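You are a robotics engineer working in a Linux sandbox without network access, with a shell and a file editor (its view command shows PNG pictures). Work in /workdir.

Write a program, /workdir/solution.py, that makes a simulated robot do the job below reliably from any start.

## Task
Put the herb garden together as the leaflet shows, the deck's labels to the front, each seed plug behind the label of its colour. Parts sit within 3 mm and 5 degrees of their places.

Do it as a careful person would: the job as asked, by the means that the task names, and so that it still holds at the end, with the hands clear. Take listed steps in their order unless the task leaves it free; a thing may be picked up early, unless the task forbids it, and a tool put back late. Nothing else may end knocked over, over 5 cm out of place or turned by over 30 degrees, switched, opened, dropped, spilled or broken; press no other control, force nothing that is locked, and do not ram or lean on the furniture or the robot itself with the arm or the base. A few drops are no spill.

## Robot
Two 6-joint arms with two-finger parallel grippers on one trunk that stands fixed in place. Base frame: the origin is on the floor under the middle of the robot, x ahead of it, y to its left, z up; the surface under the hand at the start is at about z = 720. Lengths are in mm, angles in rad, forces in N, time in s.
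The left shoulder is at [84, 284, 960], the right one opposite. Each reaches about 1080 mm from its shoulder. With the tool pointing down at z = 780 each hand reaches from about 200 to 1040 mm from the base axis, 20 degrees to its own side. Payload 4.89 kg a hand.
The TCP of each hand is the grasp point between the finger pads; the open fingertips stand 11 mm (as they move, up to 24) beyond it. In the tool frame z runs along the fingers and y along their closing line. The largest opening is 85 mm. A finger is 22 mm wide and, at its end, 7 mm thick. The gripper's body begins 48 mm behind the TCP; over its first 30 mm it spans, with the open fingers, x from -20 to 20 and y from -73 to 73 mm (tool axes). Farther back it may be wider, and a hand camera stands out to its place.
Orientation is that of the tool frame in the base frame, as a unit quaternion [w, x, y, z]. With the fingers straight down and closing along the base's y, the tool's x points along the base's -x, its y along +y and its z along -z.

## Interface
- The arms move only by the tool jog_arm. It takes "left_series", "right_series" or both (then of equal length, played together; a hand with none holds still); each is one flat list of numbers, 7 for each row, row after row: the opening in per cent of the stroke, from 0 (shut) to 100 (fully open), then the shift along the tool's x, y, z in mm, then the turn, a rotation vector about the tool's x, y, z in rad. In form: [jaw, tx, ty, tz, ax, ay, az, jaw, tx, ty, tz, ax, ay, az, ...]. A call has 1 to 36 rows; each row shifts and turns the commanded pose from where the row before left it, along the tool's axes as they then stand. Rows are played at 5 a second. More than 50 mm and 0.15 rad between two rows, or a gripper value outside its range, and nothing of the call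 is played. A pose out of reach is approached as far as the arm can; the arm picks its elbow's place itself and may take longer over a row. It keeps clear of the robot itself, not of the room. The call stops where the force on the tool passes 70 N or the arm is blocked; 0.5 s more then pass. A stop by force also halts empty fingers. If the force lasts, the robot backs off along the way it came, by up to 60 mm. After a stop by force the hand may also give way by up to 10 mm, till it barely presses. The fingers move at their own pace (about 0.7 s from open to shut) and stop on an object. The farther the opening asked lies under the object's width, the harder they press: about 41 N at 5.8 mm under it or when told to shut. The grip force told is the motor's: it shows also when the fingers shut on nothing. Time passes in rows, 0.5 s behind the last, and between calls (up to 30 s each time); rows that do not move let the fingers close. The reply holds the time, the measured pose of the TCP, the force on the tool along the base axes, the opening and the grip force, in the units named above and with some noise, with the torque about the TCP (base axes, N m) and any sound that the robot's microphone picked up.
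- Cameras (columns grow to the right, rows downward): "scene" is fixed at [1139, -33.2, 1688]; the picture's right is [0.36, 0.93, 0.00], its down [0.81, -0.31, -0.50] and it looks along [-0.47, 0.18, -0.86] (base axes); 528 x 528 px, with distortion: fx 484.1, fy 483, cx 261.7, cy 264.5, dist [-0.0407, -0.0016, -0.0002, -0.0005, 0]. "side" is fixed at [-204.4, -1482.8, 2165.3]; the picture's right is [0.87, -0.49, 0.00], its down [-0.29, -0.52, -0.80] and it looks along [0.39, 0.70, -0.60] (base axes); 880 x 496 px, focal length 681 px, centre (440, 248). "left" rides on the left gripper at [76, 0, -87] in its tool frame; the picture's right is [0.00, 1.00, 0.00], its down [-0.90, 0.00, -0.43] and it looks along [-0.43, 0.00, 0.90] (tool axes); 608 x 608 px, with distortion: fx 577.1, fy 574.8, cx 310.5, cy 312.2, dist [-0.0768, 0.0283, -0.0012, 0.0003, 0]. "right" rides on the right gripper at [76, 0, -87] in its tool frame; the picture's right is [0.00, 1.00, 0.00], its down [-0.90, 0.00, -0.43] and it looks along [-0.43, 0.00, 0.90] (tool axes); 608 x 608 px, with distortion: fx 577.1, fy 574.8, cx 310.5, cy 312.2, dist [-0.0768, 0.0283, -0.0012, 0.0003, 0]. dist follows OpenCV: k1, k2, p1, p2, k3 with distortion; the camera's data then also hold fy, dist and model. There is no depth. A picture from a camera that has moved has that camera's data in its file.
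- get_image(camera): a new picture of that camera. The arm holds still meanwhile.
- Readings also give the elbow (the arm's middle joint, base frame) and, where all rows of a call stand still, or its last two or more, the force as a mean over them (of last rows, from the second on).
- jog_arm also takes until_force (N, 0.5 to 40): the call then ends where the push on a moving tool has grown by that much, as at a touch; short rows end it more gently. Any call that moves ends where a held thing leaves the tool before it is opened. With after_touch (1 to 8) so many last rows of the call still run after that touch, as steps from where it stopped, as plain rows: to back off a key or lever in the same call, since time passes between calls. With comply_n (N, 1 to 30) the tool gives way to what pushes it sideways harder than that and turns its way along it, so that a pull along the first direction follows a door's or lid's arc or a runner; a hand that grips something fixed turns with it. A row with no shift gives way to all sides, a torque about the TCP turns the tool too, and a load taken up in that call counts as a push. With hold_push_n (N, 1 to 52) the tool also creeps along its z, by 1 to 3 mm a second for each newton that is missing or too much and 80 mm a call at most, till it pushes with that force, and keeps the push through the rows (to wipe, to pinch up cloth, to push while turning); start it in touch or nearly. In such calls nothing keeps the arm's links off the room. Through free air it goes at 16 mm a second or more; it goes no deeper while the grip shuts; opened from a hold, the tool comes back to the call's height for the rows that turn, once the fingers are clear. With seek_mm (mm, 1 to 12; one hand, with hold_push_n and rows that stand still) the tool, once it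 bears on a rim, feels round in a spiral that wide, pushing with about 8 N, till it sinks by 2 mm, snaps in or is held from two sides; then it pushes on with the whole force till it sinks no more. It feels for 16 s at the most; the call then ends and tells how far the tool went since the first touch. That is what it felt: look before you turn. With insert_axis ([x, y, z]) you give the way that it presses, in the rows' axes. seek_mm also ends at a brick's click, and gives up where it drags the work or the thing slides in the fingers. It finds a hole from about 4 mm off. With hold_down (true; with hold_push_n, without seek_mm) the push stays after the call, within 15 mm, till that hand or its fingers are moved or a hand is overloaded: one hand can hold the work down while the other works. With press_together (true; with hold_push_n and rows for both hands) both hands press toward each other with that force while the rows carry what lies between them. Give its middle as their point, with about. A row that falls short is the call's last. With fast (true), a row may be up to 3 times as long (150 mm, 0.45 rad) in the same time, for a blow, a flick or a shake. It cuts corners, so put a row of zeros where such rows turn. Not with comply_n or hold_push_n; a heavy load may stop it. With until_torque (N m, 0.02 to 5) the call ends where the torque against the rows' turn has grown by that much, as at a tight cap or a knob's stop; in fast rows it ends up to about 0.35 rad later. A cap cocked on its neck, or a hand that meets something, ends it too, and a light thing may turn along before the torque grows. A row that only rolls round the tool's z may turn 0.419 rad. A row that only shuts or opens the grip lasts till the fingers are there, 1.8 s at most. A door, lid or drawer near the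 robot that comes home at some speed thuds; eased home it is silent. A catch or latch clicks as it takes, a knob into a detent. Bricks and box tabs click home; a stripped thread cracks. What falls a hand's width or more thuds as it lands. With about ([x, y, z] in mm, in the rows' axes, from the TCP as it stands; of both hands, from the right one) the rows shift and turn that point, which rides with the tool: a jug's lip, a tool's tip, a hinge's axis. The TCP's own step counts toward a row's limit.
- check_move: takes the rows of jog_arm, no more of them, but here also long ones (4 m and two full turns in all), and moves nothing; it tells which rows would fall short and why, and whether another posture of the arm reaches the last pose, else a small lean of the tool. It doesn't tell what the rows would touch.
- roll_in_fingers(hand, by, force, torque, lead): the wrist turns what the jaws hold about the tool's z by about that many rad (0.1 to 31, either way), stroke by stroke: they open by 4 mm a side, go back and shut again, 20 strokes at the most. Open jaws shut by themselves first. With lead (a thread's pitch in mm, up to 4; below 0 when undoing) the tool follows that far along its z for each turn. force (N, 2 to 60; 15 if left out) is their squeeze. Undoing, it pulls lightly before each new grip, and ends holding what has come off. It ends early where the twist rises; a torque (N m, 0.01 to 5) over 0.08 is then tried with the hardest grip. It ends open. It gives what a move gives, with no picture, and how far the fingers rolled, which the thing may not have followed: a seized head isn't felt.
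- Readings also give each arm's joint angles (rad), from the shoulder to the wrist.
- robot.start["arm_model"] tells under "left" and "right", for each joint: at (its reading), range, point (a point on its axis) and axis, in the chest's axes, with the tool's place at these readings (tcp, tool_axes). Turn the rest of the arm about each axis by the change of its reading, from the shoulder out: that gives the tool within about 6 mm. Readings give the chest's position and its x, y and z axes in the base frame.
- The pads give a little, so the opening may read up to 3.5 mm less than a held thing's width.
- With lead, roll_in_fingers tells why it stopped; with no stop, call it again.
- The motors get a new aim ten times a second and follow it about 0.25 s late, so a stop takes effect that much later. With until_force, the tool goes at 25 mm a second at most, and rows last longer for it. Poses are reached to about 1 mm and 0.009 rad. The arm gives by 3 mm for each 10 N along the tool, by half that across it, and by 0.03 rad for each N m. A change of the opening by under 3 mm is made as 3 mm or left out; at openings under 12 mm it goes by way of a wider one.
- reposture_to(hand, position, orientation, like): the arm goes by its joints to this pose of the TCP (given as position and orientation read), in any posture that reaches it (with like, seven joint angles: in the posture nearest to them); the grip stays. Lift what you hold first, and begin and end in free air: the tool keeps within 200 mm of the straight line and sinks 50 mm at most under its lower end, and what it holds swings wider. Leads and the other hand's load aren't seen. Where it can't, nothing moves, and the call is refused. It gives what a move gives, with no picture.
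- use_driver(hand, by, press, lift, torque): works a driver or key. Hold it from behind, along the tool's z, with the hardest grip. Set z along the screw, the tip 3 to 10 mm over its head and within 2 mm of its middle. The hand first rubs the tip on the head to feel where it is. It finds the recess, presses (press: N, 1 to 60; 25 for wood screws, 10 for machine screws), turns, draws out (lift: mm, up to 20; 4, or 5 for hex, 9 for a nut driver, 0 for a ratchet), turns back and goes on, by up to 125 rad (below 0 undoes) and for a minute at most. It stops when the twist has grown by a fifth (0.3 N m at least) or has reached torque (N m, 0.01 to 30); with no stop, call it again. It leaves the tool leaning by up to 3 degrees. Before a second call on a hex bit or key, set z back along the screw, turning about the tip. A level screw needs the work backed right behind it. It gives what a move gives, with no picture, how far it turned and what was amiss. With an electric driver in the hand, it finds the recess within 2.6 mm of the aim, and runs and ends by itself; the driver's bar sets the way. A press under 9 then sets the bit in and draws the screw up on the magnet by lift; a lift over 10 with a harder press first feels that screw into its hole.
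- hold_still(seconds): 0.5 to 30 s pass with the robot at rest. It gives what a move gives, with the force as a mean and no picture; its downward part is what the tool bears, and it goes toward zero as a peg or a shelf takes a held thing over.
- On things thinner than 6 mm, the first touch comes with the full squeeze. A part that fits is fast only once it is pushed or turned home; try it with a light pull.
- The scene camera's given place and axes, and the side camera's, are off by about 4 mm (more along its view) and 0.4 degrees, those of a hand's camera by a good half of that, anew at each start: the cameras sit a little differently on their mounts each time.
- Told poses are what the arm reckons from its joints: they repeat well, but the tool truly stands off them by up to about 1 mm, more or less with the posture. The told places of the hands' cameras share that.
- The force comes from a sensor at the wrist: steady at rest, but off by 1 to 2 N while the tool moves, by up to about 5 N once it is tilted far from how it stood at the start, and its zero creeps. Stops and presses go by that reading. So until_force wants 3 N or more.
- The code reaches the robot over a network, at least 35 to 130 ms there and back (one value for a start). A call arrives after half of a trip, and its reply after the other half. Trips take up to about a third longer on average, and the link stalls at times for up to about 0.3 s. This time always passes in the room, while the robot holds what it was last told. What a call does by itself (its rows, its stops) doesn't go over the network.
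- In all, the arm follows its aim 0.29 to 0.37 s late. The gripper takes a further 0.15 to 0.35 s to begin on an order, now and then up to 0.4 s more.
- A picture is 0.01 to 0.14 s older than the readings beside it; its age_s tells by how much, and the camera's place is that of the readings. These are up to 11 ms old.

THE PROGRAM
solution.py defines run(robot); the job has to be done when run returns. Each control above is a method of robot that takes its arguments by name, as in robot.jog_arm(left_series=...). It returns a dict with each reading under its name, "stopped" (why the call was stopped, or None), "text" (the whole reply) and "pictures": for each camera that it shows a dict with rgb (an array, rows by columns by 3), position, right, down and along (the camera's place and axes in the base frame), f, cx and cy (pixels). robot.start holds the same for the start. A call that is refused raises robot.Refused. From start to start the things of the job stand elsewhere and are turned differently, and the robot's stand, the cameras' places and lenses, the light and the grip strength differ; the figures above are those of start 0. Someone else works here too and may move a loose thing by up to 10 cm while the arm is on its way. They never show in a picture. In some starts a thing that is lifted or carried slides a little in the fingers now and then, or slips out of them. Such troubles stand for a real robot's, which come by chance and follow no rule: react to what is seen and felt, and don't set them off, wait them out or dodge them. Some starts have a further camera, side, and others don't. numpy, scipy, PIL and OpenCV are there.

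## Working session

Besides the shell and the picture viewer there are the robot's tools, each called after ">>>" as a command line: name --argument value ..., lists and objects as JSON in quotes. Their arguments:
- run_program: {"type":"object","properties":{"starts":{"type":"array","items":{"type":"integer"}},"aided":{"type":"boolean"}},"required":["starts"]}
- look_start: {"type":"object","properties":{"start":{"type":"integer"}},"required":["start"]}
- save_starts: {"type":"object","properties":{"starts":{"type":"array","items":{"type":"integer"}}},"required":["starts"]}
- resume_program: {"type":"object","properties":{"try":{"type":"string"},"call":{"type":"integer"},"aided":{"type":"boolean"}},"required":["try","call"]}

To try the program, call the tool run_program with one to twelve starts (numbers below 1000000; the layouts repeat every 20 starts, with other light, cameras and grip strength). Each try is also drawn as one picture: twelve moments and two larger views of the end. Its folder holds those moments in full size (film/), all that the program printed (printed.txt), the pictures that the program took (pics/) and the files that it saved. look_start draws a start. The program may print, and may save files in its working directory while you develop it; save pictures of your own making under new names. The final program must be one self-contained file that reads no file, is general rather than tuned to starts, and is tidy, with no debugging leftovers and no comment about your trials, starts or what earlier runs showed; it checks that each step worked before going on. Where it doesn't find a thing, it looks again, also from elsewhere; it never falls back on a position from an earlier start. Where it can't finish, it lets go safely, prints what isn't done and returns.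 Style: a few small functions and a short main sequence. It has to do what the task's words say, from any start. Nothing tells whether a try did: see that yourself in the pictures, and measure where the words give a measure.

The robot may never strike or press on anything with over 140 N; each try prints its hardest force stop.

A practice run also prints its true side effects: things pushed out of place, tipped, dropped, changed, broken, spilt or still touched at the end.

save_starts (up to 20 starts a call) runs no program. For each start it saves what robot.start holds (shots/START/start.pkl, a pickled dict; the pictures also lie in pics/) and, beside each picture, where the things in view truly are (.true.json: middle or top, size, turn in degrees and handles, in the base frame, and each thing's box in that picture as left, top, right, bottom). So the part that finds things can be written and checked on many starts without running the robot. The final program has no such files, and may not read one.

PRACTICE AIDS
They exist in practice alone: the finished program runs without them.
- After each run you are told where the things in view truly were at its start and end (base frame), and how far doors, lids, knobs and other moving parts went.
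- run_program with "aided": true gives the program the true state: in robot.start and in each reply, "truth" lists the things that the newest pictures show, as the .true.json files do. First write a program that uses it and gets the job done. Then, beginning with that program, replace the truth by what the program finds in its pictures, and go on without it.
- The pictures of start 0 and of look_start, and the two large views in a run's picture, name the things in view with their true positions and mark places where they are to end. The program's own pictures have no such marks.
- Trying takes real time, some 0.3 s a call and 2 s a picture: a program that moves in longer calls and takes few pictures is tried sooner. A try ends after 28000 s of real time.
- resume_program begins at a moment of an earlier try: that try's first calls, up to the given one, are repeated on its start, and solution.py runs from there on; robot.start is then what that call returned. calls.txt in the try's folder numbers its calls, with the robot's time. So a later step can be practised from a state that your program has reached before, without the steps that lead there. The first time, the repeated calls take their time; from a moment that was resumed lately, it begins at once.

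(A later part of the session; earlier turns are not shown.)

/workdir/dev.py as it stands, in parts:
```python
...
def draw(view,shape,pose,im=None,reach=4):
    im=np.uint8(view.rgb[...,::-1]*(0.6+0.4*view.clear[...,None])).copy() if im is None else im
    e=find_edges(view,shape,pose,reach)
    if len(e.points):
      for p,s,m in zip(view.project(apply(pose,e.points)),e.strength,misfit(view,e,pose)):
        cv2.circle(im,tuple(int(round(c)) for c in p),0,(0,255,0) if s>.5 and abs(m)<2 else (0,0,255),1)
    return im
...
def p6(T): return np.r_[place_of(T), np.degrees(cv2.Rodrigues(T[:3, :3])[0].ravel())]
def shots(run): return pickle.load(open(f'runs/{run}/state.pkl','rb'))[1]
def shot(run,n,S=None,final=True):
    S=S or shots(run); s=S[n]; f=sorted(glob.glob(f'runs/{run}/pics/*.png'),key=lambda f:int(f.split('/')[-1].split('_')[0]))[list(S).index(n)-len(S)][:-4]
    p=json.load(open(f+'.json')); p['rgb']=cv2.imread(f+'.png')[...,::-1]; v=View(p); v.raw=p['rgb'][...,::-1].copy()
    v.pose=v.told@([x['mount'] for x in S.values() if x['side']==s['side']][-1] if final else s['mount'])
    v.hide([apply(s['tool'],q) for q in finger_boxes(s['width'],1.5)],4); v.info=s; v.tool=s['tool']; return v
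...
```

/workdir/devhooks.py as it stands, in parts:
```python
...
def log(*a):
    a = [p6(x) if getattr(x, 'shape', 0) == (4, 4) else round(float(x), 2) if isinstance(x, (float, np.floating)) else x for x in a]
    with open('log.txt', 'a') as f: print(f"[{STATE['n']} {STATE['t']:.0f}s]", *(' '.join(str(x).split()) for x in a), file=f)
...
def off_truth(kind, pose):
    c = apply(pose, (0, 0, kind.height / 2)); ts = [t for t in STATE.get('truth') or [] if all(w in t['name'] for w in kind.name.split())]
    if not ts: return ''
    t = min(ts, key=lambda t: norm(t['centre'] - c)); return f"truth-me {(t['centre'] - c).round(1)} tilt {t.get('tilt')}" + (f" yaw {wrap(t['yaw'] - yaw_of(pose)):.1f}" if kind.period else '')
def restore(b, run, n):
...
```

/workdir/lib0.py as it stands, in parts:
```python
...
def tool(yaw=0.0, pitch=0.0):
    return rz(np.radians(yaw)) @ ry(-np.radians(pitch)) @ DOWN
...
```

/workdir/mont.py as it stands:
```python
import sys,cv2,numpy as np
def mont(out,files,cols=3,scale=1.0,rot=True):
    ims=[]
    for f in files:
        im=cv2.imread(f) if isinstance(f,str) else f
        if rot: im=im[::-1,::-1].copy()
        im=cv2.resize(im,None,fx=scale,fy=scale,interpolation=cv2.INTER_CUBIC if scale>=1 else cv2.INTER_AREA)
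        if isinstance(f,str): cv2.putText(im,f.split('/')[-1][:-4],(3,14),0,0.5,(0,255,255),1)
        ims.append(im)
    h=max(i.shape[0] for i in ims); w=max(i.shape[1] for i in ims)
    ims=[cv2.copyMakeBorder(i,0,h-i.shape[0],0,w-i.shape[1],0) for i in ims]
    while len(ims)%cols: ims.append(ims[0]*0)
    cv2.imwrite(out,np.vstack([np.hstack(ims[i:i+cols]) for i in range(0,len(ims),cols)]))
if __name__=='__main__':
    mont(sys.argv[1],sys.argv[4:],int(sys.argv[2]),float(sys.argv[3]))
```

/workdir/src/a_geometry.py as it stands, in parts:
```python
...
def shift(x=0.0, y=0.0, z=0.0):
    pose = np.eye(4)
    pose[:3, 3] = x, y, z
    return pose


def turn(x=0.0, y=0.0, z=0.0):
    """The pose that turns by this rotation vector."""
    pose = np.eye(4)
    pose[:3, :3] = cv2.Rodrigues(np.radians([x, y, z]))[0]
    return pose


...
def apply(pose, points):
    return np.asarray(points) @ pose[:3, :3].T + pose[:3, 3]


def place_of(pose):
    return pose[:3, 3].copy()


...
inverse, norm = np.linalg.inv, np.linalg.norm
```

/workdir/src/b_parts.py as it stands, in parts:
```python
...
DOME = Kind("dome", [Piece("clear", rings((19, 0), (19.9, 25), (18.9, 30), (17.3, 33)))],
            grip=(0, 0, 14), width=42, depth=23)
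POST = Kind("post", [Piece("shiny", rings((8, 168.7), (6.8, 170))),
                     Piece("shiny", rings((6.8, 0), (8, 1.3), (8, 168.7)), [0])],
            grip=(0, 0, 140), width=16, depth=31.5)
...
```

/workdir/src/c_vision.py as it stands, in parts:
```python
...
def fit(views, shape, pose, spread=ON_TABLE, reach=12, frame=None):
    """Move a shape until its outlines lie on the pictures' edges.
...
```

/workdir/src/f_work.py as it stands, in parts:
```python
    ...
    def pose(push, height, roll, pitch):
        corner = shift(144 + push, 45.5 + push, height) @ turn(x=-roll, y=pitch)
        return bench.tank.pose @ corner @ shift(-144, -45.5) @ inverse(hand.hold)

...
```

>>> run_program --starts '[0,3,6,12]' --aided true

```text
start 0: the program ran to its end; ended at 758 s after 439 calls; force stops 0; side effects: none; picture: runs/016_start0/film.png
truly, at the start (base frame, mm): herb garden tank middle [677.0, 182.0, 755.0], turned -92.0 degrees; planting deck middle [700.0, 589.0, 733.0], turned 0.0 degrees; net pot middle [786.0, 108.0, 745.0], turned -152.0 degrees; green seed plug middle [676.0, -46.0, 742.0], turned -15.0 degrees; grow dome middle [489.0, -106.0, 736.0], turned 158.0 degrees; net pot middle [431.0, 213.0, 745.0], turned -80.0 degrees; purple seed plug middle [839.0, -57.0, 742.0], turned 26.0 degrees; grow dome middle [683.0, -200.0, 736.0], turned -106.0 degrees; net pot middle [828.0, 350.0, 745.0], turned 173.0 degrees; yellow seed plug middle [558.0, -111.0, 742.0], turned 51.0 degrees; grow dome middle [596.0, -249.0, 736.0], turned -147.0 degrees; net pot middle [532.0, 701.0, 745.0], turned -141.0 degrees; orange seed plug middle [550.0, -6.0, 742.0], turned -52.0 degrees; grow dome middle [798.0, -178.0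, 736.0], turned 93.0 degrees; net pot middle [797.0, 248.0, 745.0], turned -80.0 degrees; blue seed plug middle [791.0, -109.0, 742.0], turned 38.0 degrees
truly, at the end (base frame, mm): herb garden tank middle [679.0, 179.0, 755.0], turned -92.0 degrees; planting deck middle [679.0, 179.0, 796.0], turned -92.0 degrees; net pot middle [677.0, 178.0, 778.0], turned 166.0 degrees; green seed plug middle [681.0, 290.0, 793.0], turned 52.0 degrees; grow dome middle [682.0, 290.0, 808.0], turned 126.0 degrees; net pot middle [681.0, 290.0, 778.0], turned -81.0 degrees; purple seed plug middle [680.0, 234.0, 793.0], turned 24.0 degrees; grow dome middle [677.0, 178.0, 808.0], turned -148.0 degrees; net pot middle [673.0, 67.0, 778.0], turned 120.0 degrees; yellow seed plug middle [678.0, 178.0, 793.0], turned 49.0 degrees; grow dome middle [674.0, 124.0, 808.0], turned -109.0 degrees; net pot middle [674.0, 124.0, 778.0], turned 171.0 degrees; orange seed plug middle [675.0, 124.0, 793.0], turned -56.0 degrees; grow dome middle [673.0, 66.0, 808.0], turned 51.0 degrees; net pot middle [679.0, 234.0, 778.0], turned -42.0 degrees; blue seed plug middle [673.0, 67.0, 793.0], turned 46.0 degrees
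Trying again: the pot is not in the hand
The herb garden is put together.

start 3: the program ran to its end; ended at 846 s after 489 calls; force stops 0; side effects: none; picture: runs/016_start3/film.png
truly, at the start (base frame, mm): herb garden tank middle [704.0, -26.0, 755.0], turned -87.0 degrees; planting deck middle [629.0, 436.0, 733.0], turned 7.0 degrees; net pot middle [613.0, 294.0, 745.0], turned -8.0 degrees; green seed plug middle [740.0, -265.0, 742.0], turned -88.0 degrees; grow dome middle [696.0, -409.0, 736.0], turned -45.0 degrees; net pot middle [842.0, 141.0, 745.0], turned 3.0 degrees; purple seed plug middle [814.0, -260.0, 742.0], turned -68.0 degrees; grow dome middle [614.0, -432.0, 736.0], turned 168.0 degrees; net pot middle [488.0, 36.0, 745.0], turned -91.0 degrees; yellow seed plug middle [492.0, -237.0, 742.0], turned -108.0 degrees; grow dome middle [469.0, -490.0, 736.0], turned 10.0 degrees; net pot middle [498.0, 191.0, 745.0], turned 81.0 degrees; orange seed plug middle [505.0, -156.0, 742.0], turned -64.0 degrees; grow dome middle [497.0, -321.0, 736.0], turned -135.0 degrees; net pot middle [637.0, 202.0, 745.0], turned -52.0 degrees; blue seed plug middle [564.0, -334.0, 742.0], turned -70.0 degrees
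truly, at the end (base frame, mm): herb garden tank middle [706.0, -32.0, 755.0], turned -87.0 degrees; planting deck middle [706.0, -32.0, 796.0], turned -87.0 degrees; net pot middle [711.0, -143.0, 778.0], turned 24.0 degrees; green seed plug middle [700.0, 81.0, 793.0], turned -23.0 degrees; grow dome middle [706.0, -31.0, 808.0], turned -2.0 degrees; net pot middle [705.0, -31.0, 778.0], turned -33.0 degrees; purple seed plug middle [702.0, 26.0, 793.0], turned -55.0 degrees; grow dome middle [708.0, -86.0, 808.0], turned -150.0 degrees; net pot middle [699.0, 81.0, 778.0], turned -92.0 degrees; yellow seed plug middle [706.0, -31.0, 793.0], turned -105.0 degrees; grow dome middle [712.0, -143.0, 808.0], turned -26.0 degrees; net pot middle [707.0, -87.0, 778.0], turned 43.0 degrees; orange seed plug middle [708.0, -87.0, 793.0], turned -61.0 degrees; grow dome middle [702.0, 25.0, 808.0], turned -172.0 degrees; net pot middle [702.0, 25.0, 778.0], turned -87.0 degrees; blue seed plug middle [711.0, -143.0, 793.0], turned -66.0 degrees
Trying again: the deck does not go into its seat
Trying again: the pot is not in the hand
The herb garden is put together.

start 6: the program ran to its end; ended at 843 s after 503 calls; force stops 0; side effects: none; picture: runs/016_start6/film.png
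truly, at the start (base frame, mm): herb garden tank middle [618.0, 20.0, 755.0], turned -89.0 degrees; planting deck middle [626.0, 462.0, 733.0], turned -10.0 degrees; net pot middle [468.0, 286.0, 745.0], turned -105.0 degrees; green seed plug middle [563.0, -195.0, 742.0], turned -97.0 degrees; grow dome middle [677.0, -358.0, 736.0], turned -124.0 degrees; net pot middle [414.0, 204.0, 745.0], turned 125.0 degrees; purple seed plug middle [719.0, -172.0, 742.0], turned -77.0 degrees; grow dome middle [444.0, -169.0, 736.0], turned -95.0 degrees; net pot middle [745.0, 31.0, 745.0], turned 71.0 degrees; yellow seed plug middle [388.0, -126.0, 742.0], turned 46.0 degrees; grow dome middle [455.0, 23.0, 736.0], turned -178.0 degrees; net pot middle [593.0, 292.0, 745.0], turned -114.0 degrees; orange seed plug middle [535.0, -242.0, 742.0], turned 142.0 degrees; grow dome middle [602.0, -435.0, 736.0], turned 2.0 degrees; net pot middle [684.0, 289.0, 745.0], turned -125.0 degrees; blue seed plug middle [653.0, -212.0, 742.0], turned -71.0 degrees
truly, at the end (base frame, mm): herb garden tank middle [618.0, 14.0, 755.0], turned -90.0 degrees; planting deck middle [619.0, 14.0, 796.0], turned -90.0 degrees; net pot middle [618.0, -97.0, 778.0], turned -144.0 degrees; green seed plug middle [617.0, 128.0, 793.0], turned -126.0 degrees; grow dome middle [618.0, -41.0, 808.0], turned -94.0 degrees; net pot middle [616.0, 127.0, 778.0], turned 137.0 degrees; purple seed plug middle [617.0, 71.0, 793.0], turned -68.0 degrees; grow dome middle [617.0, 128.0, 808.0], turned -66.0 degrees; net pot middle [617.0, 71.0, 778.0], turned 111.0 degrees; yellow seed plug middle [617.0, 16.0, 793.0], turned 46.0 degrees; grow dome middle [616.0, 72.0, 808.0], turned -129.0 degrees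; net pot middle [617.0, 15.0, 778.0], turned -74.0 degrees; orange seed plug middle [618.0, -40.0, 793.0], turned 146.0 degrees; grow dome middle [618.0, -96.0, 808.0], turned 43.0 degrees; net pot middle [617.0, -41.0, 778.0], turned -162.0 degrees; blue seed plug middle [618.0, -96.0, 793.0], turned -20.0 degrees
Trying again: the purple plug is not in the hand
Trying again: the post does not go into its seat
Trying again: the left hand was stopped on its way: stopped in row 5 (left hand): the held thing left the tool; the commanded pose is now the measured one
The herb garden is put together.

start 12: the program ran to its end; ended at 379 s after 205 calls; force stops 0; side effects: none; picture: runs/016_start12/film.png
truly, at the start (base frame, mm): herb garden tank middle [634.0, 130.0, 755.0], turned 107.0 degrees; planting deck middle [460.0, 597.0, 733.0], turned -174.0 degrees; net pot middle [346.0, 121.0, 745.0], turned 57.0 degrees; green seed plug middle [551.0, -103.0, 742.0], turned -103.0 degrees; grow dome middle [516.0, -221.0, 736.0], turned -97.0 degrees; net pot middle [318.0, 379.0, 745.0], turned 170.0 degrees; purple seed plug middle [622.0, -94.0, 742.0], turned 134.0 degrees; grow dome middle [674.0, -289.0, 736.0], turned -179.0 degrees; net pot middle [531.0, 366.0, 745.0], turned -13.0 degrees; yellow seed plug middle [376.0, -41.0, 742.0], turned -91.0 degrees; grow dome middle [628.0, -159.0, 736.0], turned -133.0 degrees; net pot middle [560.0, 437.0, 745.0], turned -14.0 degrees; orange seed plug middle [440.0, -97.0, 742.0], turned 40.0 degrees; grow dome middle [298.0, -155.0, 736.0], turned 19.0 degrees; net pot middle [431.0, 362.0, 745.0], turned -145.0 degrees; blue seed plug middle [553.0, -150.0, 742.0], turned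 -88.0 degrees
truly, at the end (base frame, mm): herb garden tank middle [631.0, 131.0, 755.0], turned 107.0 degrees; planting deck middle [632.0, 130.0, 796.0], turned 107.0 degrees; net pot middle [666.0, 23.0, 778.0], turned 54.0 degrees; green seed plug middle [551.0, -103.0, 742.0], turned -103.0 degrees; grow dome middle [516.0, -221.0, 736.0], turned -97.0 degrees; net pot middle [318.0, 379.0, 745.0], turned 170.0 degrees; purple seed plug middle [622.0, -94.0, 742.0], turned 134.0 degrees; grow dome middle [674.0, -289.0, 736.0], turned -179.0 degrees; net pot middle [650.0, 77.0, 778.0], turned -37.0 degrees; yellow seed plug middle [376.0, -41.0, 742.0], turned -91.0 degrees; grow dome middle [628.0, -159.0, 736.0], turned -133.0 degrees; net pot middle [618.0, 184.0, 778.0], turned -38.0 degrees; orange seed plug middle [440.0, -97.0, 742.0], turned 40.0 degrees; grow dome middle [298.0, -155.0, 736.0], turned 19.0 degrees; net pot middle [634.0, 130.0, 778.0], turned -157.0 degrees; blue seed plug middle [553.0, -150.0, 742.0], turned -88.0 degrees
Trying again: the pot is not in the hand
Trying again: the pot is not in the hand
Trying again: the pot is not in the hand
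Not fitted: pot, green plug, purple plug, yellow plug, orange plug, blue plug, dome, dome, dome, dome, dome, post, post, lamp
```

```bash
cd /workdir; for d in runs/016*; do echo $d; grep -c SNAP $d/log.txt; grep -E "TROUBLE|SEEK|Error" $d/log.txt | cut -c1-200; done
```

```text
runs/016_start0
21
[122 217s] SEEK [-2.69 2.18 0.1 ] stopped in row 3 (left hand): it sank and bears again, or is held from two sides; the commanded pose is now the measured one
[131 232s] TROUBLE the pot is not in the hand
[350 608s] SEEK [-0.4 -0.78 -0.5 ] stopped in row 3 (right hand): it sank and bears again, or is held from two sides; the commanded pose is now the measured one
runs/016_start12
8
[149 265s] TROUBLE the pot is not in the hand
[175 317s] TROUBLE the pot is not in the hand
[201 368s] TROUBLE the pot is not in the hand
runs/016_start3
22
[74 136s] TROUBLE the deck does not go into its seat
[129 242s] TROUBLE the pot is not in the hand
[183 343s] SEEK [-1.48 2.04 -0.7 ] stopped in row 3 (left hand): it sank and bears again, or is held from two sides; the commanded pose is now the measured one
runs/016_start6
23
[185 303s] TROUBLE the purple plug is not in the hand
[347 570s] SEEK [-1.53 -3.76 -2.8 ] None
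[385 646s] SEEK [ 1.18 1.29 18.1 ] None
[385 646s] TROUBLE the post does not go into its seat
[460 769s] TROUBLE the left hand was stopped on its way: stopped in row 5 (left hand): the held thing left the tool; the commanded pose is now the measured one
```

```bash
cd /workdir; cat > lg.py <<'E'
"""lg.py run from to [regex]"""
import sys,re
r,a,b=sys.argv[1],int(sys.argv[2]),int(sys.argv[3]); pat=sys.argv[4] if len(sys.argv)>4 else ''
for l in open(f'runs/{r}/log.txt'):
    m=re.match(r'\[(\d+) (\d+)s\] +(.*)',l)
    if not m: print(l[:200].rstrip()); continue
    if a<=int(m[1])<=b and re.search(pat,m[3]):
        s=re.sub(r'\[[^\]]*\]',lambda q:re.sub(r'-?\d+\.\d*(e[-+]\d+)?',lambda x:('%g'%(round(float(x[0]),1)+0)),q[0]).replace('[ ','[').replace(' ]',']'),m[3])
        print(m[1],s.replace('truth-me','T').replace(' tilt 0','').replace('; the commanded pose is now the measured one','')[:400])
E
python3 lg.py 016_start0 0 200
```

```text
18 detect tank [0.8 0.2 0.2]
28 calibrate left [0.9 0.9 -2.9 -0.1 -0.2 -0.2 -1.5 -1.3 0 0 0 -0.1] 1.0
39 calibrate right [-0.5 -1.4 3.2 0 0 -0.1 1.2 0.4 0 0 0 -0.3] 1.0
43 front 0.83
43 detect deck [1 0.1 0.1]
43 detect lamp [1 0.4 0.3]
43 detect stand [0.9 0.5 0.3]
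43 posts [(np.float64(0.9), 97), (np.float64(0.9), 95)]
43 detect pot [1 1 1 1 0.7 0.3 0.3]
43 detect green plug [1 0.2]
43 detect purple plug [1 0.1]
43 detect yellow plug [1 0.1 0.1]
43 detect orange plug [1 0.3 0.2]
43 detect blue plug [1 0.3 0.1]
43 detect dome [1 1 1 0.9 0.9 0.4 0.4]
43 borders 883.57 747
43 SNAP survey
43 PICK deck left [699.6 588.4 720] -0.08 [-0.1 0 0]
46 see deck [0.6 0.2 0] 0.99 604 T [-0.3 0.4 0] yaw -0.1
51 hold [0.3 -0.2 -0.5 0 -0.9 0] 0.62 458 6.0 T [-0.3 0.4 0] yaw -0.1
53 hold [0.6 -0.4 -0.8 0 -1 0] 0.63 467 6.0 T [0.4 0.4 0.1] yaw -0.2
53 seat -2.91 [-92.2 -0.3 0.2]
55 hold [0 -0.5 -0.3 0 -1.3 0] 0.55 452 6.0 T [-0.4 0.2 -0.5] tilt 1 yaw 0.6
57 hold [-0.6 0.2 -0.9 0 0.1 0] 0.58 444 6.0 T [0.4 -0.1 -0.7] tilt 1 yaw 0.6
57 aim [1.3 0.5 0 0 0 0.2] 1.0 76 T [0.1 0.7 0] yaw 0.3
61 lead (-3, 66, 7, 2) False [-0.2 0.5 0 -0.1 0.4 0.2] [-0.3 0.1 -1.5] [0 -0.1 0]
62 lead (1.5, 66, 7, 2) False [1.1 -0.2 -0.7 0.2 0.1 0.2] [-2.7 4.4 -0.9] [0 0.1 -0.2]
63 lead (1.5, 65.5, 7, 0) False [0.6 -0.5 -0.7 0.1 0.1 -0.1] [-2.1 6.8 0.6] [-0.2 0.1 -0.2]
64 lead (2, 65, 3.5, 0) False [0.3 0.5 0.2 -0.1 -0.2 0.1] [-1.9 5.5 -0.3] [-0.1 0.2 -0.1]
65 lead (2.5, 64.5, 0, 0) False [-0.3 0.4 0.7 0.2 0.1 0] [0.5 5.7 -0.4] [-0.1 0.1 -0.2]
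66 insert [2.1 -2.5 0] [1.6 0.2 0.9] [0 0.2 -0.1] 6.0
70 after [2.4 1 0 -5.1 -0.6 0] 0.9 T [2.1 -2.3 0] yaw 0.3
70 SNAP deck
70 PICK pot left [430.7 212.1 720] -0.08 [0 0 0]
72 see pot [0.4 0.1 0] 1.0 141 T [-0.1 0.7 0]
77 hold [-1.7 -1.1 1.8 0 0.9 0] 0.98 147 34.4 T [-0.1 -0.3 0]
79 hold [-1.7 -1.1 1.3 0 0.9 0] 0.99 144 34.4 T [-0.1 -0.2 0.3]
79 seat -1.25 [-2.5 0.1 -0.3]
81 hold [-1.5 -1.1 1.7 0 1 0] 0.79 145 34.4 T [0.2 -0.3 -0.1]
81 aim [3.4 2.9 0 0 0 0.2] 1.0 281 T [-0.7 1.2 0] yaw 0.0
85 insert [0.2 0.3 0.1] [0.4 0.6 0.3] [-0.1 0.1 0] 34.4
88 after [0.8 0 -0.4 0.3 -0.6 0] 0.85 T [0.3 0.2 0]
88 SNAP pot
88 PICK pot left [795.7 247.5 720] -0.08 [0 0 0]
90 see pot [1.2 -0.1 0] 0.99 144 T [0.1 0.6 0]
95 hold [-1.9 -0.5 1.9 0 1 0] 0.98 146 34.4 T [0.1 -0.4 0]
97 hold [-2 -0.5 1.7 0 1 0] 0.99 147 34.4 T [0.1 -0.3 -0.1]
97 seat -4.04 [37.9 -0.1 -0.3]
99 hold [-1.7 -0.1 1.9 0 1.1 0] 0.82 143 34.4 T [0.4 0.6 0.3]
99 aim [-0.6 0 0 0 0 -0.1] 0.98 379 T [-0.7 0.6 0] yaw 0.2
103 insert [0.4 -0.1 0.2] [0.2 0.4 -0.1] [-0.1 0 0] 34.4
106 after [0.6 0 -0.5 0.5 0.3 0] 0.79 T [1.1 0.6 0]
106 SNAP pot
106 PICK pot left [784.4 108.3 720] -0.08 [0 0 0]
108 see pot [1.2 -0.9 0] 1.0 148 T [0.4 0.5 0]
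113 hold [-1.6 -0.4 1.7 0 1 0] 1.0 149 34.8 T [0.4 -0.5 0]
115 hold [-1.9 -0.8 1.5 0 1 0] 1.0 148 34.8 T [0.7 0.2 0.1]
115 seat -3.74 [-41.8 0.2 -0.1]
117 hold [-2.5 -0.9 1.7 0 1.3 0] 0.89 148 34.8 T [-0.3 -0.6 -0.3]
117 aim [1 0.4 0 0 0 0.1] 0.92 474 T [-1.1 1.6 0] yaw 0.1
121 insert [-0.4 0.8 3] [-0.1 0.8 -1.2] [0 0.1 0] 34.8
122 SEEK [-2.7 2.2 0.1] stopped in row 3 (left hand): it sank and bears again, or is held from two sides
125 after [0.1 -0.1 -0.4 0.6 -3.3 0] 1.0 T [-2.1 1.6 0]
125 SNAP pot
125 PICK pot left [531.4 699.9 720] -0.08 [0 0 0]
127 see pot [0.4 0.5 0] 0.99 143 T [0.2 0.6 0]
131 TROUBLE the pot is not in the hand
151 detect tank [1 0.4 0.4]
151 detect lamp [1 0.4 0.4]
151 detect stand [0.9 0.3 0.2]
151 posts [(np.float64(0.9), 91), (np.float64(0.8), 93)]
151 detect pot [0.9 0.8 0.3 0.2]
151 detect green plug [1 0.2 0.2]
151 detect purple plug [1 0.1 0.1]
151 detect yellow plug [1 0.1]
151 detect orange plug [1 0.1 0.1]
151 detect blue plug [1 0.2 0.1]
151 detect dome [1 1 1 1 0.9 0.7 0.3]
151 borders 883.57 741
151 SNAP survey
151 PICK pot left [547.4 614.9 720] -0.08 [0 0 0]
153 see pot [-0.1 0.7 0] 1.0 147 T [-0.3 0.4 0]
158 hold [-1.6 -1.3 1.8 0 1.1 0] 1.0 149 34.8 T [-0.3 -0.6 0]
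160 hold [-1.8 -0.9 1.7 0 1 0] 0.99 149 34.8 T [0.1 -0.6 -0.1]
160 seat -3.74 [-42.3 0 0]
162 hold [-2.3 -1.1 1.7 0 1.3 0] 0.84 148 34.8 T [-0.4 -0.7 -0.3]
162 aim [0.6 0 0 0 0 0.1] 1.0 379 T [-0.1 0.8 0] yaw 0.2
166 insert [0.2 0.4 0.2] [0.6 1.2 0.7] [-0.2 0.1 0] 34.8
169 after [0.6 -0.2 -0.3 1.3 0.3 0] 0.81 T [0.1 -0.4 0]
169 SNAP pot
169 PICK pot left [827.6 349.5 720] -1.58 [90 0 0]
171 see pot [0.2 0.6 0] 0.91 111 T [0.2 -0.1 0]
176 hold [-3.3 0.3 9.7 0 0.1 0] 0.75 142 34.8 T [-0.8 -0.1 0]
178 hold [-0.7 0.5 1.2 0 0.9 0] 1.0 147 34.8 T [-0.2 0.2 0.1]
178 seat -3.83 [37.6 -0.4 -0.2]
180 hold [-1.4 0.3 1.8 0 1.4 0] 0.79 146 34.8 T [-0.1 0.1 -0.2]
180 aim [-0.5 -0.2 0 0 0 0] 0.99 312 T [0.1 0.3 0] yaw 0.2
184 insert [0.8 0.5 -0.3] [1.1 1 0.5] [-0.2 0.2 0] 34.8
187 after [0 0.7 -0.3 -0.3 0 0] 0.82 T [0.4 1.1 0]
187 SNAP pot
187 PICK green plug left [675.9 -45.5 720] -1.17 [-75 0 0]
189 see green plug [0.4 -1.1 0] 1.0 148 T [-0.3 0.6 0.2]
194 hold [-1.2 -0.3 1.3 0 0.4 0] 1.0 141 24.4 T [-0.3 0.6 0.2]
196 hold [-0.7 -0.3 0.9 0 0.3 0] 1.0 143 24.4 T [-0.2 0.7 0.6]
196 seat -0.09 [-7.6 0.3 -0.2]
198 hold [-0.6 -0.4 1 0 1.1 0] 0.81 144 24.4 T [-0.5 0.4 0.9]
198 aim [0.6 0.6 0 0 0 0] 1.0 281 T [-0.5 0.9 0] yaw 0.1
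```

```bash
cd /workdir && python3 lg.py 016_start0 270 999 'PICK|hold|aim|insert|SEEK|after|make|see' | grep -v "see dome" | cut -c1-130
```

```text
271 hold [-1.2 0.2 1.8 0 1 0] 0.84 148 24.4 T [1 -0.7 0.2]
271 aim [-1.2 -1.2 0 0 0 0] 0.99 272 T [0.8 -0.7 0] yaw 0.1
275 insert [0 0.3 0] [0.7 -0.6 0.8] [0.1 0.1 0] 24.4
278 after [-0.1 0.1 1.2 -1.3 -0.9 0] 0.93 T [0.9 0.1 0.2]
278 PICK dome left [487.9 -106.2 720] -0.08 [0 0 0]
286 hold [-1.9 0.1 2.2 0 1.5 0] 0.92 145 42.0 T [0.4 0.4 0.5]
288 hold [-0.3 0.2 -0.1 0 3.9 0] 0.95 140 42.0 T [0.3 1 0.4] tilt 1
290 hold [-2.1 0.5 2 0 2.7 0] 0.64 149 42.0 T [0 0.4 -0.2]
290 aim [1.7 1.4 0 0 0 0] 1.0 299 T [-0.6 1 0] yaw 0.1
294 insert [-0.1 -0.1 -0.2] [0.6 0.8 0.9] [-0.1 0.1 0] 42.0
297 after [1.1 -0.3 -1.1 0.4 -1.6 0] 0.58 T [0.2 1 0]
297 PICK dome left [805.9 13.6 720] -0.08 [0 0 0]
304 hold [-1.9 -0.5 2.3 0 1.8 0] 0.9 155 42.4 T [-9.5 -190.5 -0.5]
306 hold [-0.1 -0.4 -0.5 0 4 0] 0.92 145 42.4 T [-9.5 -190.6 -60.5]
308 hold [0.4 -0.4 -0.5 0 3.8 0] 0.76 144 42.4 T [2.2 56.9 -57.9]
308 aim [-0.6 -0.3 0 0 0 -0.1] 0.97 395 T [-0.3 0.4 0] yaw 0.2
312 insert [-0.3 -0.4 -0.3] [1.1 1 0.3] [-0.1 0.1 0] 42.4
315 after [-0.8 -2 -1.2 -3.8 0.6 0] 0.6 T [2.6 56.4 0]
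315 PICK dome left [681 -198.7 720] -0.08 [0 0 0]
322 hold [-0.7 -1.2 -0.2 0 3.9 0] 0.91 136 41.2 T [0.8 -0.8 0.5]
324 hold [-0.6 -0.9 0.1 0 3.4 0] 0.95 134 41.2 T [1.2 0.2 0.3]
326 hold [-0.3 -0.6 -0.6 0 2.4 0] 0.9 130 40.8 T [0.4 -0.6 0.5]
326 aim [0.6 0 0 0 0 0.1] 0.89 480 T [-0.3 1 0] yaw 0.1
330 insert [0.3 0.5 0.2] [-0.1 1.3 0.6] [-0.2 0 0] 40.8
333 after [0.8 0.3 -0.9 1.9 0.1 0] 0.55 T [-0.3 0 0]
333 PICK dome right [594.4 -247.8 720] -0.08 [0 0 0]
341 hold [-2.5 0.8 3 0 2.4 0] 0.88 156 42.4 T [1.4 -0.1 0.5]
343 hold [-0.6 0.7 0.2 0 4.2 0] 0.94 147 42.4 T [1.4 0.3 0.4]
345 hold [-0.5 1.3 0.3 0 2.6 0] 0.71 147 42.4 T [0.2 0.9 0.5]
345 aim [-2.1 -1.1 0 0 0 0] 0.99 443 T [0.8 -1.1 0] yaw 0.1
349 insert [0 0.2 11.4] [0.1 0.3 0.5] [0 0 0] 42.4
350 SEEK [-0.4 -0.8 -0.5] stopped in row 3 (right hand): it sank and bears again, or is held from two sides
353 after [-0.3 -0.5 -1.3 -4.5 2.2 0] 0.54 T [-0.2 -0.2 0]
353 PICK dome right [796.7 -177.3 720] -0.08 [0 0 0]
360 hold [-2.2 0.4 2.8 0 1.6 0] 0.85 157 42.4 T [1 -0.5 0.5]
362 hold [-0.8 0.2 0.7 0 3.5 0] 0.96 147 42.4 T [1.6 -0.6 0.3]
364 hold [1.1 -0.5 -0.5 0 2 0] 0.66 144 42.4 T [1.3 -1.2 0.5]
364 aim [1.3 -0.5 0 0 0 0] 1.0 293 T [1.3 0.2 0] yaw 0.2
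368 insert [0.1 0.1 -0.1] [0.3 -0.8 1] [0.1 0 0] 42.4
371 after [-0.3 0 1.5 2.2 -3.5 0] 0.63 T [1.5 -1 0]
371 PICK post left [826.3 424.7 724.5] -0.08 [0 0 0]
374 see post [0.5 -0.4 0] 0.87 291 
379 hold [0.8 -0.6 -1.7 0 -1.2 0] 0.61 189 15.9 
381 hold [0.1 -0.8 -0.8 0 0.1 0] 0.81 197 15.9 
383 hold [-0.4 -0.7 -0.2 0 0.1 0] 0.82 197 15.9 
383 aim [0.6 1.7 0 0 0 0] 1.0 31 T [-0.4 0.9 0] yaw 0.2
387 insert [0.2 0 -0.1] [0.1 2.5 1.4] [-0.1 0 0] 15.9
390 after [-0.4 0 -3.6 0.6 0.1 0] 0.84 
390 PICK post left [833.3 484.1 724.5] -0.08 [0 0 0]
392 see post [0.4 -0.4 0] 0.87 291 
397 hold [-0.3 0 0.2 0 -0.1 0] 0.77 197 15.9 
399 hold [-0.1 -0.2 -1 0 0.1 0] 0.85 198 15.9 
401 hold [0.3 -0.1 -1.2 0 0 0] 0.82 198 15.9 
401 aim [0.1 -0.6 0 0 0 0] 1.0 33 T [0.2 1 0] yaw 0.2
405 insert [0.1 0 -0.2] [0.8 2.2 0.6] [-0.2 0 0] 15.9
408 after [-0.5 0 -3.7 0.6 0.2 0] 0.81 
408 make room lamp [-20 0 0] [567.4 217 751.3 0.1 180 0]
410 see lamp [0.3 0.3 0] 1.0 256 
416 PICK lamp left [547.6 217.3 720] -1.41 [-89.9 0 0]
418 see lamp [1.9 -1.2 0] 1.0 200 
423 hold [-0.9 -0.6 1.1 0 -0.6 0] 1.0 121 50.0 
425 hold [-0.8 -0.9 1.1 0 -1 0] 0.92 121 50.0 
427 hold [-0.7 -0.6 1.1 0 -0.8 0] 0.99 120 50.0 
429 hold [-0.8 -0.6 1.1 0 -0.8 0] 1.0 120 50.0 
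429 aim [0.5 -0.1 0 0 0 -0.1] 0.74 72 T [0.3 1.5 0] yaw 0.2
433 insert [0.4 -0.1 0.3] [1 1.8 -1.9] [-0.2 0.1 0] 50.0
437 after [0.1 -0.4 -1.8 0.1 0.1 0] 0.96 
```

```bash
cd /workdir && python3 lg.py 016_start3 40 130 'PICK|hold|aim|insert|SEEK|after|make|see|lead|TROU|bord' | cut -c1-130; echo; python3 lg.py 016_start12 140 202 'PICK|hold|aim|insert|SEEK|after|make|see|lead|TROU|bord|detect pot' | cut -c1-130; sed -n 145,150p runs/016_start12/calls_full.txt | cut -c1-330
```

```text
43 borders 887.87 561
43 make room deck [0 -20 0] [633.4 401.8 735.3 119.2 134.9 0]
46 see deck [-0.8 -0.5 0] 0.99 847 T [0.5 1.9 0] yaw -0.1
52 PICK deck left [628.5 414.1 720] -2.37 [7.1 0 0]
54 see deck [1.6 1.8 0] 0.98 625 T [-0.2 1.2 0] yaw -0.2
59 hold [0.7 1.2 -0.5 0 -0.6 0] 0.83 486 6.1 T [-0.2 1.2 0] yaw -0.2
61 hold [1.5 1.3 3 0 -2.2 0] 0.82 508 6.1 T [-0.1 1.3 -3.7] tilt 2 yaw -0.2
63 hold [0.2 0.7 3.2 0 -2 0] 0.69 507 6.1 T [0.8 -0.2 -4.3] tilt 2 yaw 0.2
65 hold [0.2 0.9 3.4 0 -2.1 0] 0.68 508 6.1 T [1 0 -3.9] tilt 2 yaw -0.2
65 aim [2.1 -1.6 0 0 0 -0.1] 1.0 82 T [0.8 0.6 0] yaw 0.0
69 lead (-3, 66, 7, 2) False [0.1 -0.3 -1.1 -0.3 0.6 0.2] [0.1 -0.3 2.5] [0.3 -0.1 0]
70 lead (1.5, 66, 7, 2) False [1.9 -0.9 1.6 0.4 -0.2 0.1] [-4.1 3.9 0.6] [0.1 0 -0.1]
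71 lead (1.5, 65.5, 7, 0) False [-0.1 0.5 -2.1 0 0.8 -0.1] [-3.8 3.5 5] [0.6 0 -0.1]
72 lead (2, 65, 3.5, 0) False [0.4 -0.4 -2.1 -0.2 -0.2 -0.2] [-2.8 5.3 7.7] [0.6 0.2 0]
73 lead (2.5, 64.5, 0, 0) False [1 0.4 -2.7 0 -0.3 0] [-4.6 9.5 13.2] [0.4 0.2 0]
74 insert [2 -1.4 3.9] [-1.6 1.8 1.6] [0.4 0.1 0.1] 6.1
74 TROUBLE the deck does not go into its seat
97 borders 887.87 564
97 PICK deck left [630.6 416.1 720] -1.21 [7.2 0 0]
99 see deck [0.1 0.1 0] 0.98 624 T [0.3 0.8 0] yaw -0.2
104 hold [0.5 0.3 -0.5 0 -0.6 0] 0.82 482 6.1 T [0.3 0.8 0] yaw -0.2
106 hold [0.4 0.2 -1.2 0 -0.6 0] 0.8 485 6.1 T [-0.1 0.6 0.6] yaw -0.2
108 hold [-0.4 -0.4 -0.7 0 -0.5 0] 0.7 485 6.1 T [0 -0.3 -0.4] yaw -0.2
110 hold [-0.8 -0.2 -0.7 0 -0.6 0] 0.67 484 6.1 T [0 0.2 -0.1] yaw -0.2
110 aim [1.4 -1.7 0 0 0 -0.1] 1.0 84 T [1 0.3 0] yaw -0.0
114 lead (-3, 66, 7, 2) False [0.1 0.2 -0.4 0.1 -0.1 -0.2] [-0.2 -0.2 -0.5] [0 -0.1 0]
115 lead (1.5, 66, 7, 2) False [1.5 0.3 -0.6 -0.3 0.4 0.4] [-2.2 4.4 0.1] [0.1 0.1 -0.1]
116 lead (1.5, 65.5, 7, 0) False [-0.4 0 -0.4 0.2 0 -0.1] [-0.7 4.3 -0.2] [0.1 0.1 -0.2]
117 lead (2, 65, 3.5, 0) False [0 0 0.1 0 -0.1 0.1] [-1.7 4.4 -0.4] [0.1 0 0]
118 lead (2.5, 64.5, 0, 0) False [-0.4 0.3 0.2 0.1 0.1 0.1] [-0.2 4.4 0.3] [0.1 0.1 -0.1]
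119 insert [1.8 -2.6 -0.1] [1 0.3 1.1] [0 0 0] 6.1
123 after [2.4 0 2.5 -3.8 0.7 0] 0.88 T [2 -2.7 0] yaw -0.0
123 PICK pot left [487.7 34.8 720] -0.08 [0 0 0]
125 see pot [-0.7 0.6 0] 1.0 144 T [0.9 0.5 0]
129 TROUBLE the pot is not in the hand

142 after [0.7 -0.1 -0.4 0.9 -0.7 0] 0.81 T [0.1 0.3 0]
142 PICK pot right [318.8 378.3 720] -0.08 [0 0 0]
145 see pot [-3.2 0.4 0] 1.0 131 T [2.4 0.3 0]
149 TROUBLE the pot is not in the hand
168 detect pot [1 0.2 0.2]
168 borders 786.35 699
168 PICK pot right [318.9 378.4 720] -0.08 [0 0 0]
171 see pot [-3.2 0.1 0] 1.0 131 T [2.3 0.5 0]
175 TROUBLE the pot is not in the hand
194 detect pot [1 0.3 0.3]
194 borders 786.35 699
194 PICK pot right [318.4 378.4 720] -0.08 [0 0 0]
197 see pot [-2.9 0.1 0] 1.0 131 T [2.4 0.5 0]
201 TROUBLE the pot is not in the hand
145 get_image {'camera': 'right'} None | 
146 jog_arm {'right_series': 5} None | clock: 260.6 ; position: [317.3, 302.4, 900.5] ; wrist_force: [-0.3, -0.2, -0.3] ; torque: [0.03, -0.06, 0.01] ; width: 49.2 ; grasp_force: 0.1 ; right hand out of reach, approached as far as the arm can: row 1 (row 1: the arm would meet the other arm; short by 36.0 mm and 0.0 rad)
147 jog_arm {'right_series': 5, 'until_force': 8} None | clock: 261.7 ; position: [317.3, 302.5, 900.4] ; wrist_force: [-0.4, 0.0, -0.5] ; torque: [0.0, -0.07, 0.01] ; width: 49.2 ; grasp_force: 0.1 ; right hand out of reach, approached as far as the arm can: row 1 (row 1: the arm would meet the other arm; short by 42.0 mm and 0
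148 jog_arm {'right_series': 6, 'until_force': 8} None | clock: 262.7 ; position: [317.3, 302.4, 900.4] ; wrist_force: [-0.4, -0.2, -0.5] ; torque: [0.03, -0.06, 0.01] ; width: 49.2 ; grasp_force: 0.0 ; right hand out of reach, approached as far as the arm can: row 1 (row 1: the arm would meet the other arm; short by 35.0 mm and
149 jog_arm {'right_series': 3} None | clock: 264.7 ; position: [317.3, 302.4, 900.5] ; wrist_force: [-0.5, -0.1, -0.4] ; mean force: [-0.43, -0.24, -0.36] ; torque: [0.03, -0.09, 0.01] ; width: 25.2 ; grasp_force: 0.0
150 jog_arm {'right_series': 3} None | clock: 266.4 ; position: [317.3, 302.4, 900.5] ; wrist_force: [-0.3, -0.2, -0.3] ; mean force: [-0.42, -0.21, -0.34] ; torque: [0.03, -0.06, 0.02] ; width: 34.5 ; grasp_force: 0.2
```

```bash
cd /workdir && P='PICK|hold|aim|insert|SEEK|after|make|see|lead|TROU|posts'; python3 lg.py 016_start6 43 72 $P | cut -c1-130;  python3 lg.py 016_start6 330 503 $P | cut -c1-130; grep -h -i -E "sound|thud|click|left the tool" runs/016_*/calls_full.txt | sed 's/position.*width/../' | cut -c1-260
```

```text
43 posts [(np.float64(0.8), 143), (np.float64(0.6), 174)]
43 PICK deck left [624.8 461 720] -0.09 [-10.5 0 0]
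46 see deck [0.1 -0.1 0] 0.98 617 T [1.1 1.1 0] yaw 0.5
51 hold [0.8 0 -0.3 0 -2.2 0] 0.69 414 6.0 T [1.1 1.1 0] yaw 0.5
53 hold [1 -0.1 -0.5 0 -1.8 0] 0.69 420 6.0 T [1.1 1 0.1] yaw 0.5
55 hold [0.4 0 -0.3 0 -2.2 0] 0.69 404 6.0 T [0.8 0.1 -0.4] yaw 0.4
57 hold [0.4 -0.4 -0.4 0 -2.5 0] 0.57 412 6.0 T [1.4 -0.8 0.3] yaw 0.3
57 aim [2.5 -0.8 0 0 0 -0.1] 1.0 87 T [1.6 0.6 0] yaw 0.5
61 lead (-3, 66, 7, 2) False [-0.4 0.6 0.4 0.2 -0.3 0.4] [0.2 0.5 -1.3] [-0.1 0 0]
62 lead (1.5, 66, 7, 2) False [1.7 -0.8 -0.6 -0.1 0.5 0.1] [-1.5 4.2 -1.2] [0.1 0 -0.2]
63 lead (1.5, 65.5, 7, 0) False [-0.6 0.1 -0.5 -0.1 -0.1 -0.1] [-2.1 5.5 0.2] [-0.1 0 -0.2]
64 lead (2, 65, 3.5, 0) False [0 0 0.9 0.1 -0.1 0] [-0.5 3.7 -1] [0 0 -0.1]
65 lead (2.5, 64.5, 0, 0) False [0 0.1 -0.2 -0.1 0.2 -0.2] [-1.5 5.1 -0.2] [0 0.1 -0.2]
66 insert [2.5 -2.3 -0.2] [-0.4 0.7 0.2] [-0.2 0 -0.1] 6.0
70 after [1.7 1.1 0 -5.8 -0.2 0] 0.89 T [3.6 -2.4 0] yaw 0.5
70 PICK pot left [412.7 204 720] -0.08 [0 0 0]
72 see pot [-0.1 -0.5 0] 1.0 150 T [1.3 0.6 0]
331 after [-0.1 -0.9 -0.1 -3.6 2.6 0] 0.48 T [-0.8 56.1 0]
331 PICK dome right [675.9 -355.9 720] -0.08 [0 0 0]
333 see dome [0.7 -0.3 0] 0.82 175 T [0.4 -1.8 -0.5]
338 hold [-2.1 0.5 2 0 1.6 0] 0.85 155 42.4 T [0.4 -0.8 0.5]
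340 hold [-0.2 0.2 -0.2 0 3.5 0] 0.95 145 42.4 T [-0.1 -1.1 -0.2]
342 hold [-0.8 0.2 -2.7 0 2.5 0] 0.74 128 40.8 T [0.8 -0.2 2.1]
342 aim [-0.1 0.3 0 0 0 -0.1] 0.94 449 T [-1.1 -3 0] yaw 0.4
346 insert [0.2 -0.4 8.3] [-1.1 -0.9 0.4] [-0.1 0.1 0] 40.8
347 SEEK [-1.5 -3.8 -2.8] None
350 after [0.7 -1.2 0.1 0.7 -6.8 0] 0.48 T [-0.7 -5 0]
350 PICK dome right [602.1 -433.5 720] -0.08 [0 0 0]
352 see dome [0.1 0.2 0] 0.87 173 T [-0.2 -1.7 -0.5]
357 hold [-1.9 1.1 2.1 0 1.4 0] 0.89 155 42.4 T [-0.2 -0.7 0.5]
359 hold [-0.3 1.3 -0.4 0 3.8 0] 0.94 145 42.4 T [-0.2 -0.1 -0.1]
361 hold [0 1 -0.7 0 1.7 0] 0.58 145 42.4 T [0 0 0.5]
361 aim [3.3 -1.4 0 0 0 -0.3] 0.99 328 T [-0.7 -2.7 0] yaw -0.3
365 insert [0.1 -0.5 0] [0.8 -0.8 1] [0 0.1 0] 42.4
368 after [-0.6 -0.3 0.5 -2.7 2.3 0] 0.43 T [0.6 -0.7 0]
368 PICK post left [758.3 208.8 724.5] -0.08 [0 0 0]
371 see post [0.6 -0.5 0] 0.86 293 
376 hold [-0.1 0 -0.1 0 -0.1 0] 0.86 198 15.6 
378 hold [-1.6 0.1 3.5 0 1.7 0] 0.49 203 15.6 
380 hold [-0.1 0.5 2.8 0 1.5 0] 0.48 205 15.6 
380 aim [3.2 -1.3 0 0 0 0] 1.0 31 T [0.5 0.5 0] yaw -0.3
384 insert [0.5 0.1 20.8] [0.2 -0.2 0.2] [0 0 0] 15.6
385 SEEK [1.2 1.3 18.1] None
385 TROUBLE the post does not go into its seat
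408 posts [(np.float64(0.7), 183), (np.float64(0.8), 177)]
408 PICK post left [766.6 149.6 724.5] -0.08 [0 0 0]
410 see post [0.9 -0.5 0] 0.68 293 
415 hold [-1.2 -0.9 0.8 0 -1.5 0] 0.64 194 15.6 
417 hold [-0.6 -0.8 0.4 0 0.2 0] 0.69 198 15.6 
419 hold [-0.2 -0.5 -0.3 0 0.1 0] 0.84 197 15.6 
419 aim [1.7 0.2 0 0 0 0] 1.0 32 T [0.3 0.6 0] yaw -0.3
423 insert [0.3 0.6 0.2] [0.2 0.1 0.3] [0.2 -0.2 0] 15.6
426 after [-0.1 -0.1 -2.7 0.4 -0.1 0] 0.89 
426 PICK post left [758.4 208.9 724.5] -0.08 [0 0 0]
428 see post [0.4 -0.3 0] 0.88 293 
433 hold [-0.2 0.1 -0.1 0 0 0] 0.85 199 15.6 
435 hold [0 0 0.2 0 0.2 0] 0.82 203 15.6 
437 hold [0.2 -0.3 -0.3 0 0.1 0] 0.76 203 15.6 
437 aim [0.1 -0.5 0 0 0 0] 1.0 34 T [0.8 0.7 0] yaw -0.3
441 insert [1.1 0.3 0.1] [0 0.2 0.1] [0.1 0 0] 15.6
444 after [-0.3 0 -4 0.7 0 0] 0.83 
444 make room lamp [-35 0 0] [525.3 27.9 751.3 0.2 -180 0]
446 see lamp [0.1 -0.9 0] 0.99 255 
452 PICK lamp left [490.3 27 720] -2.8 [-90 0 0]
454 see lamp [0.7 -1.4 0] 1.0 200 
459 hold [-0.6 -0.5 0.6 0 -1.3 0] 0.93 121 49.9 
460 TROUBLE the left hand was stopped on its way: stopped in row 5 (left hand): the held thing left the tool
480 posts [(np.float64(0.1), 178), (np.float64(0.1), 175)]
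480 PICK lamp left [490.6 27.8 720] -2.69 [-89.9 0 0]
482 see lamp [-0.5 -1.7 0] 1.0 199 
487 hold [-0.5 -0.6 0.4 0 -1.5 0] 0.94 120 49.9 
489 hold [-0.6 -0.8 0.4 0 -1.7 0] 0.89 120 49.9 
491 hold [-0.8 -0.6 0.4 0 -1.4 0] 0.91 120 49.9 
493 hold [-0.8 -0.8 0.3 0 -1.6 0] 0.91 120 49.9 
493 aim [2.2 -0.7 0 0 0 0] 0.65 78 T [1.1 1.4 0] yaw -0.3
497 insert [0.7 0.1 -0.4] [-0.2 -0.2 -1.5] [0.1 0 0] 49.9
501 after [0 -0.4 -2.2 0 -0.1 0] 1.0 
460 jog_arm {'left_series': 6} stopped in row 5 (left hand): the held thing left the tool; the commanded pose is now the measured one | clock: 768.7 ; ..: 40.4 ; grasp_force: 0.0 ; stopped in row 5 (left hand): the held thing left the tool; the commanded pose 
```

```bash
cd /workdir && python3 - <<'E'
from dev import *
ims=[]
S=shots('016_start6')
for n in (376,378,380):
    v=shot('016_start6',n,S); P=v.tool@v.info['hold']; F=v.tool@shift(z=15)
    fs=[fit([v],POST.shape,F@turn(y=a)@shift(z=z)@inverse(F)@P,(2,1,4,.3,4,0),16,F) for a in (-8,-4,0,4,8) for z in (0,5)]
    f=max(fs,key=lambda f:f.score); print(np.array([f.score for f in fs]))
    print(n,p6(inverse(F)@f.pose@inverse(P)@F),'bottom',apply(inverse(v.tool),place_of(f.pose))-place_of(v.info['hold']),round(f.score,2)); ims.append(draw(v,POST.shape,f.pose)[::-1,::-1][30:530,150:450])
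for n in (340,342):
    v=shot('016_start6',n,S); P=v.tool@v.info['hold']; ims.append(draw(v,DOME.shape,P)[::-1,::-1][30:530,150:450])
mont('v/a.png',ims,5,0.85,False)
E
sed -n '377p;384,385p;460p' runs/016_start6/calls_full.txt | cut -c1-600
```

```text
[0.86 0.44 0.86 0.86 0.86 0.85 0.71 0.71 0.7  0.45]
376 [-0.12 -0.28 -0.1  -0.18 -0.06  0.01] bottom [-0.28  0.18 -0.09] 0.86
[0.51 0.51 0.51 0.51 0.52 0.52 0.57 0.57 0.4  0.34]
378 [-3.72 -0.24  7.02 -0.24  4.29 -0.01] bottom [7.48 0.39 6.58] 0.57
[0.46 0.47 0.55 0.53 0.53 0.55 0.55 0.52 0.47 0.53]
380 [-0.35 -0.24  3.79 -0.45  1.65 -0.02] bottom [3.96 0.93 3.72] 0.55
377 jog_arm {'left_series': 6} None | clock: 619.1 ; position: [759.4, 207.7, 948.4] ; wrist_force: [-0.1, -0.4, -1.1] ; mean force: [-0.33, -0.47, -0.78] ; torque: [0.09, -0.02, -0.01] ; width: 15.6 ; grasp_force: 22.8
384 jog_arm {'left_series': 19, 'until_force': 5} stopped in row 9 (left hand): the force on the tool changed by as much as was asked; the commanded pose now lies on the row's line, as far along as the tool got | clock: 628.3 ; position: [616.8, 175.8, 944.0] ; wrist_force: [0.2, -0.2, 0.2] ; torque: [0.02, -0.03, -0.01] ; width: 15.6 ; grasp_force: 23.1 ; stopped in row 9 (left hand): the force on the tool changed by as much as was asked; the commanded pose now lies on the row's line, as far along as the tool got
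385 jog_arm {'left_series': 3, 'hold_push_n': 8, 'seek_mm': 4, 'insert_axis': [0.0014428716743506579, -0.008115653558916929, 0.9999660265672247]} None | clock: 645.5 ; position: [617.5, 177.0, 941.3] ; wrist_force: [-0.8, -0.8, 6.6] ; mean force: [-0.1, -0.45, 7.21] ; torque: [0.04, 0.0, -0.01] ; width: 15.6 ; grasp_force: 22.4 ; the left tool went since the first touch: [0.5, 1.2, -2.7]
460 jog_arm {'left_series': 6} stopped in row 5 (left hand): the held thing left the tool; the commanded pose is now the measured one | clock: 768.7 ; position: [491.3, 25.6, 804.1] ; wrist_force: [0.0, -0.2, -0.7] ; torque: [0.04, 0.0, 0.01] ; width: 40.4 ; grasp_force: 0.0 ; stopped in row 5 (left hand): the held thing left the tool; the commanded pose is now the measured one
```

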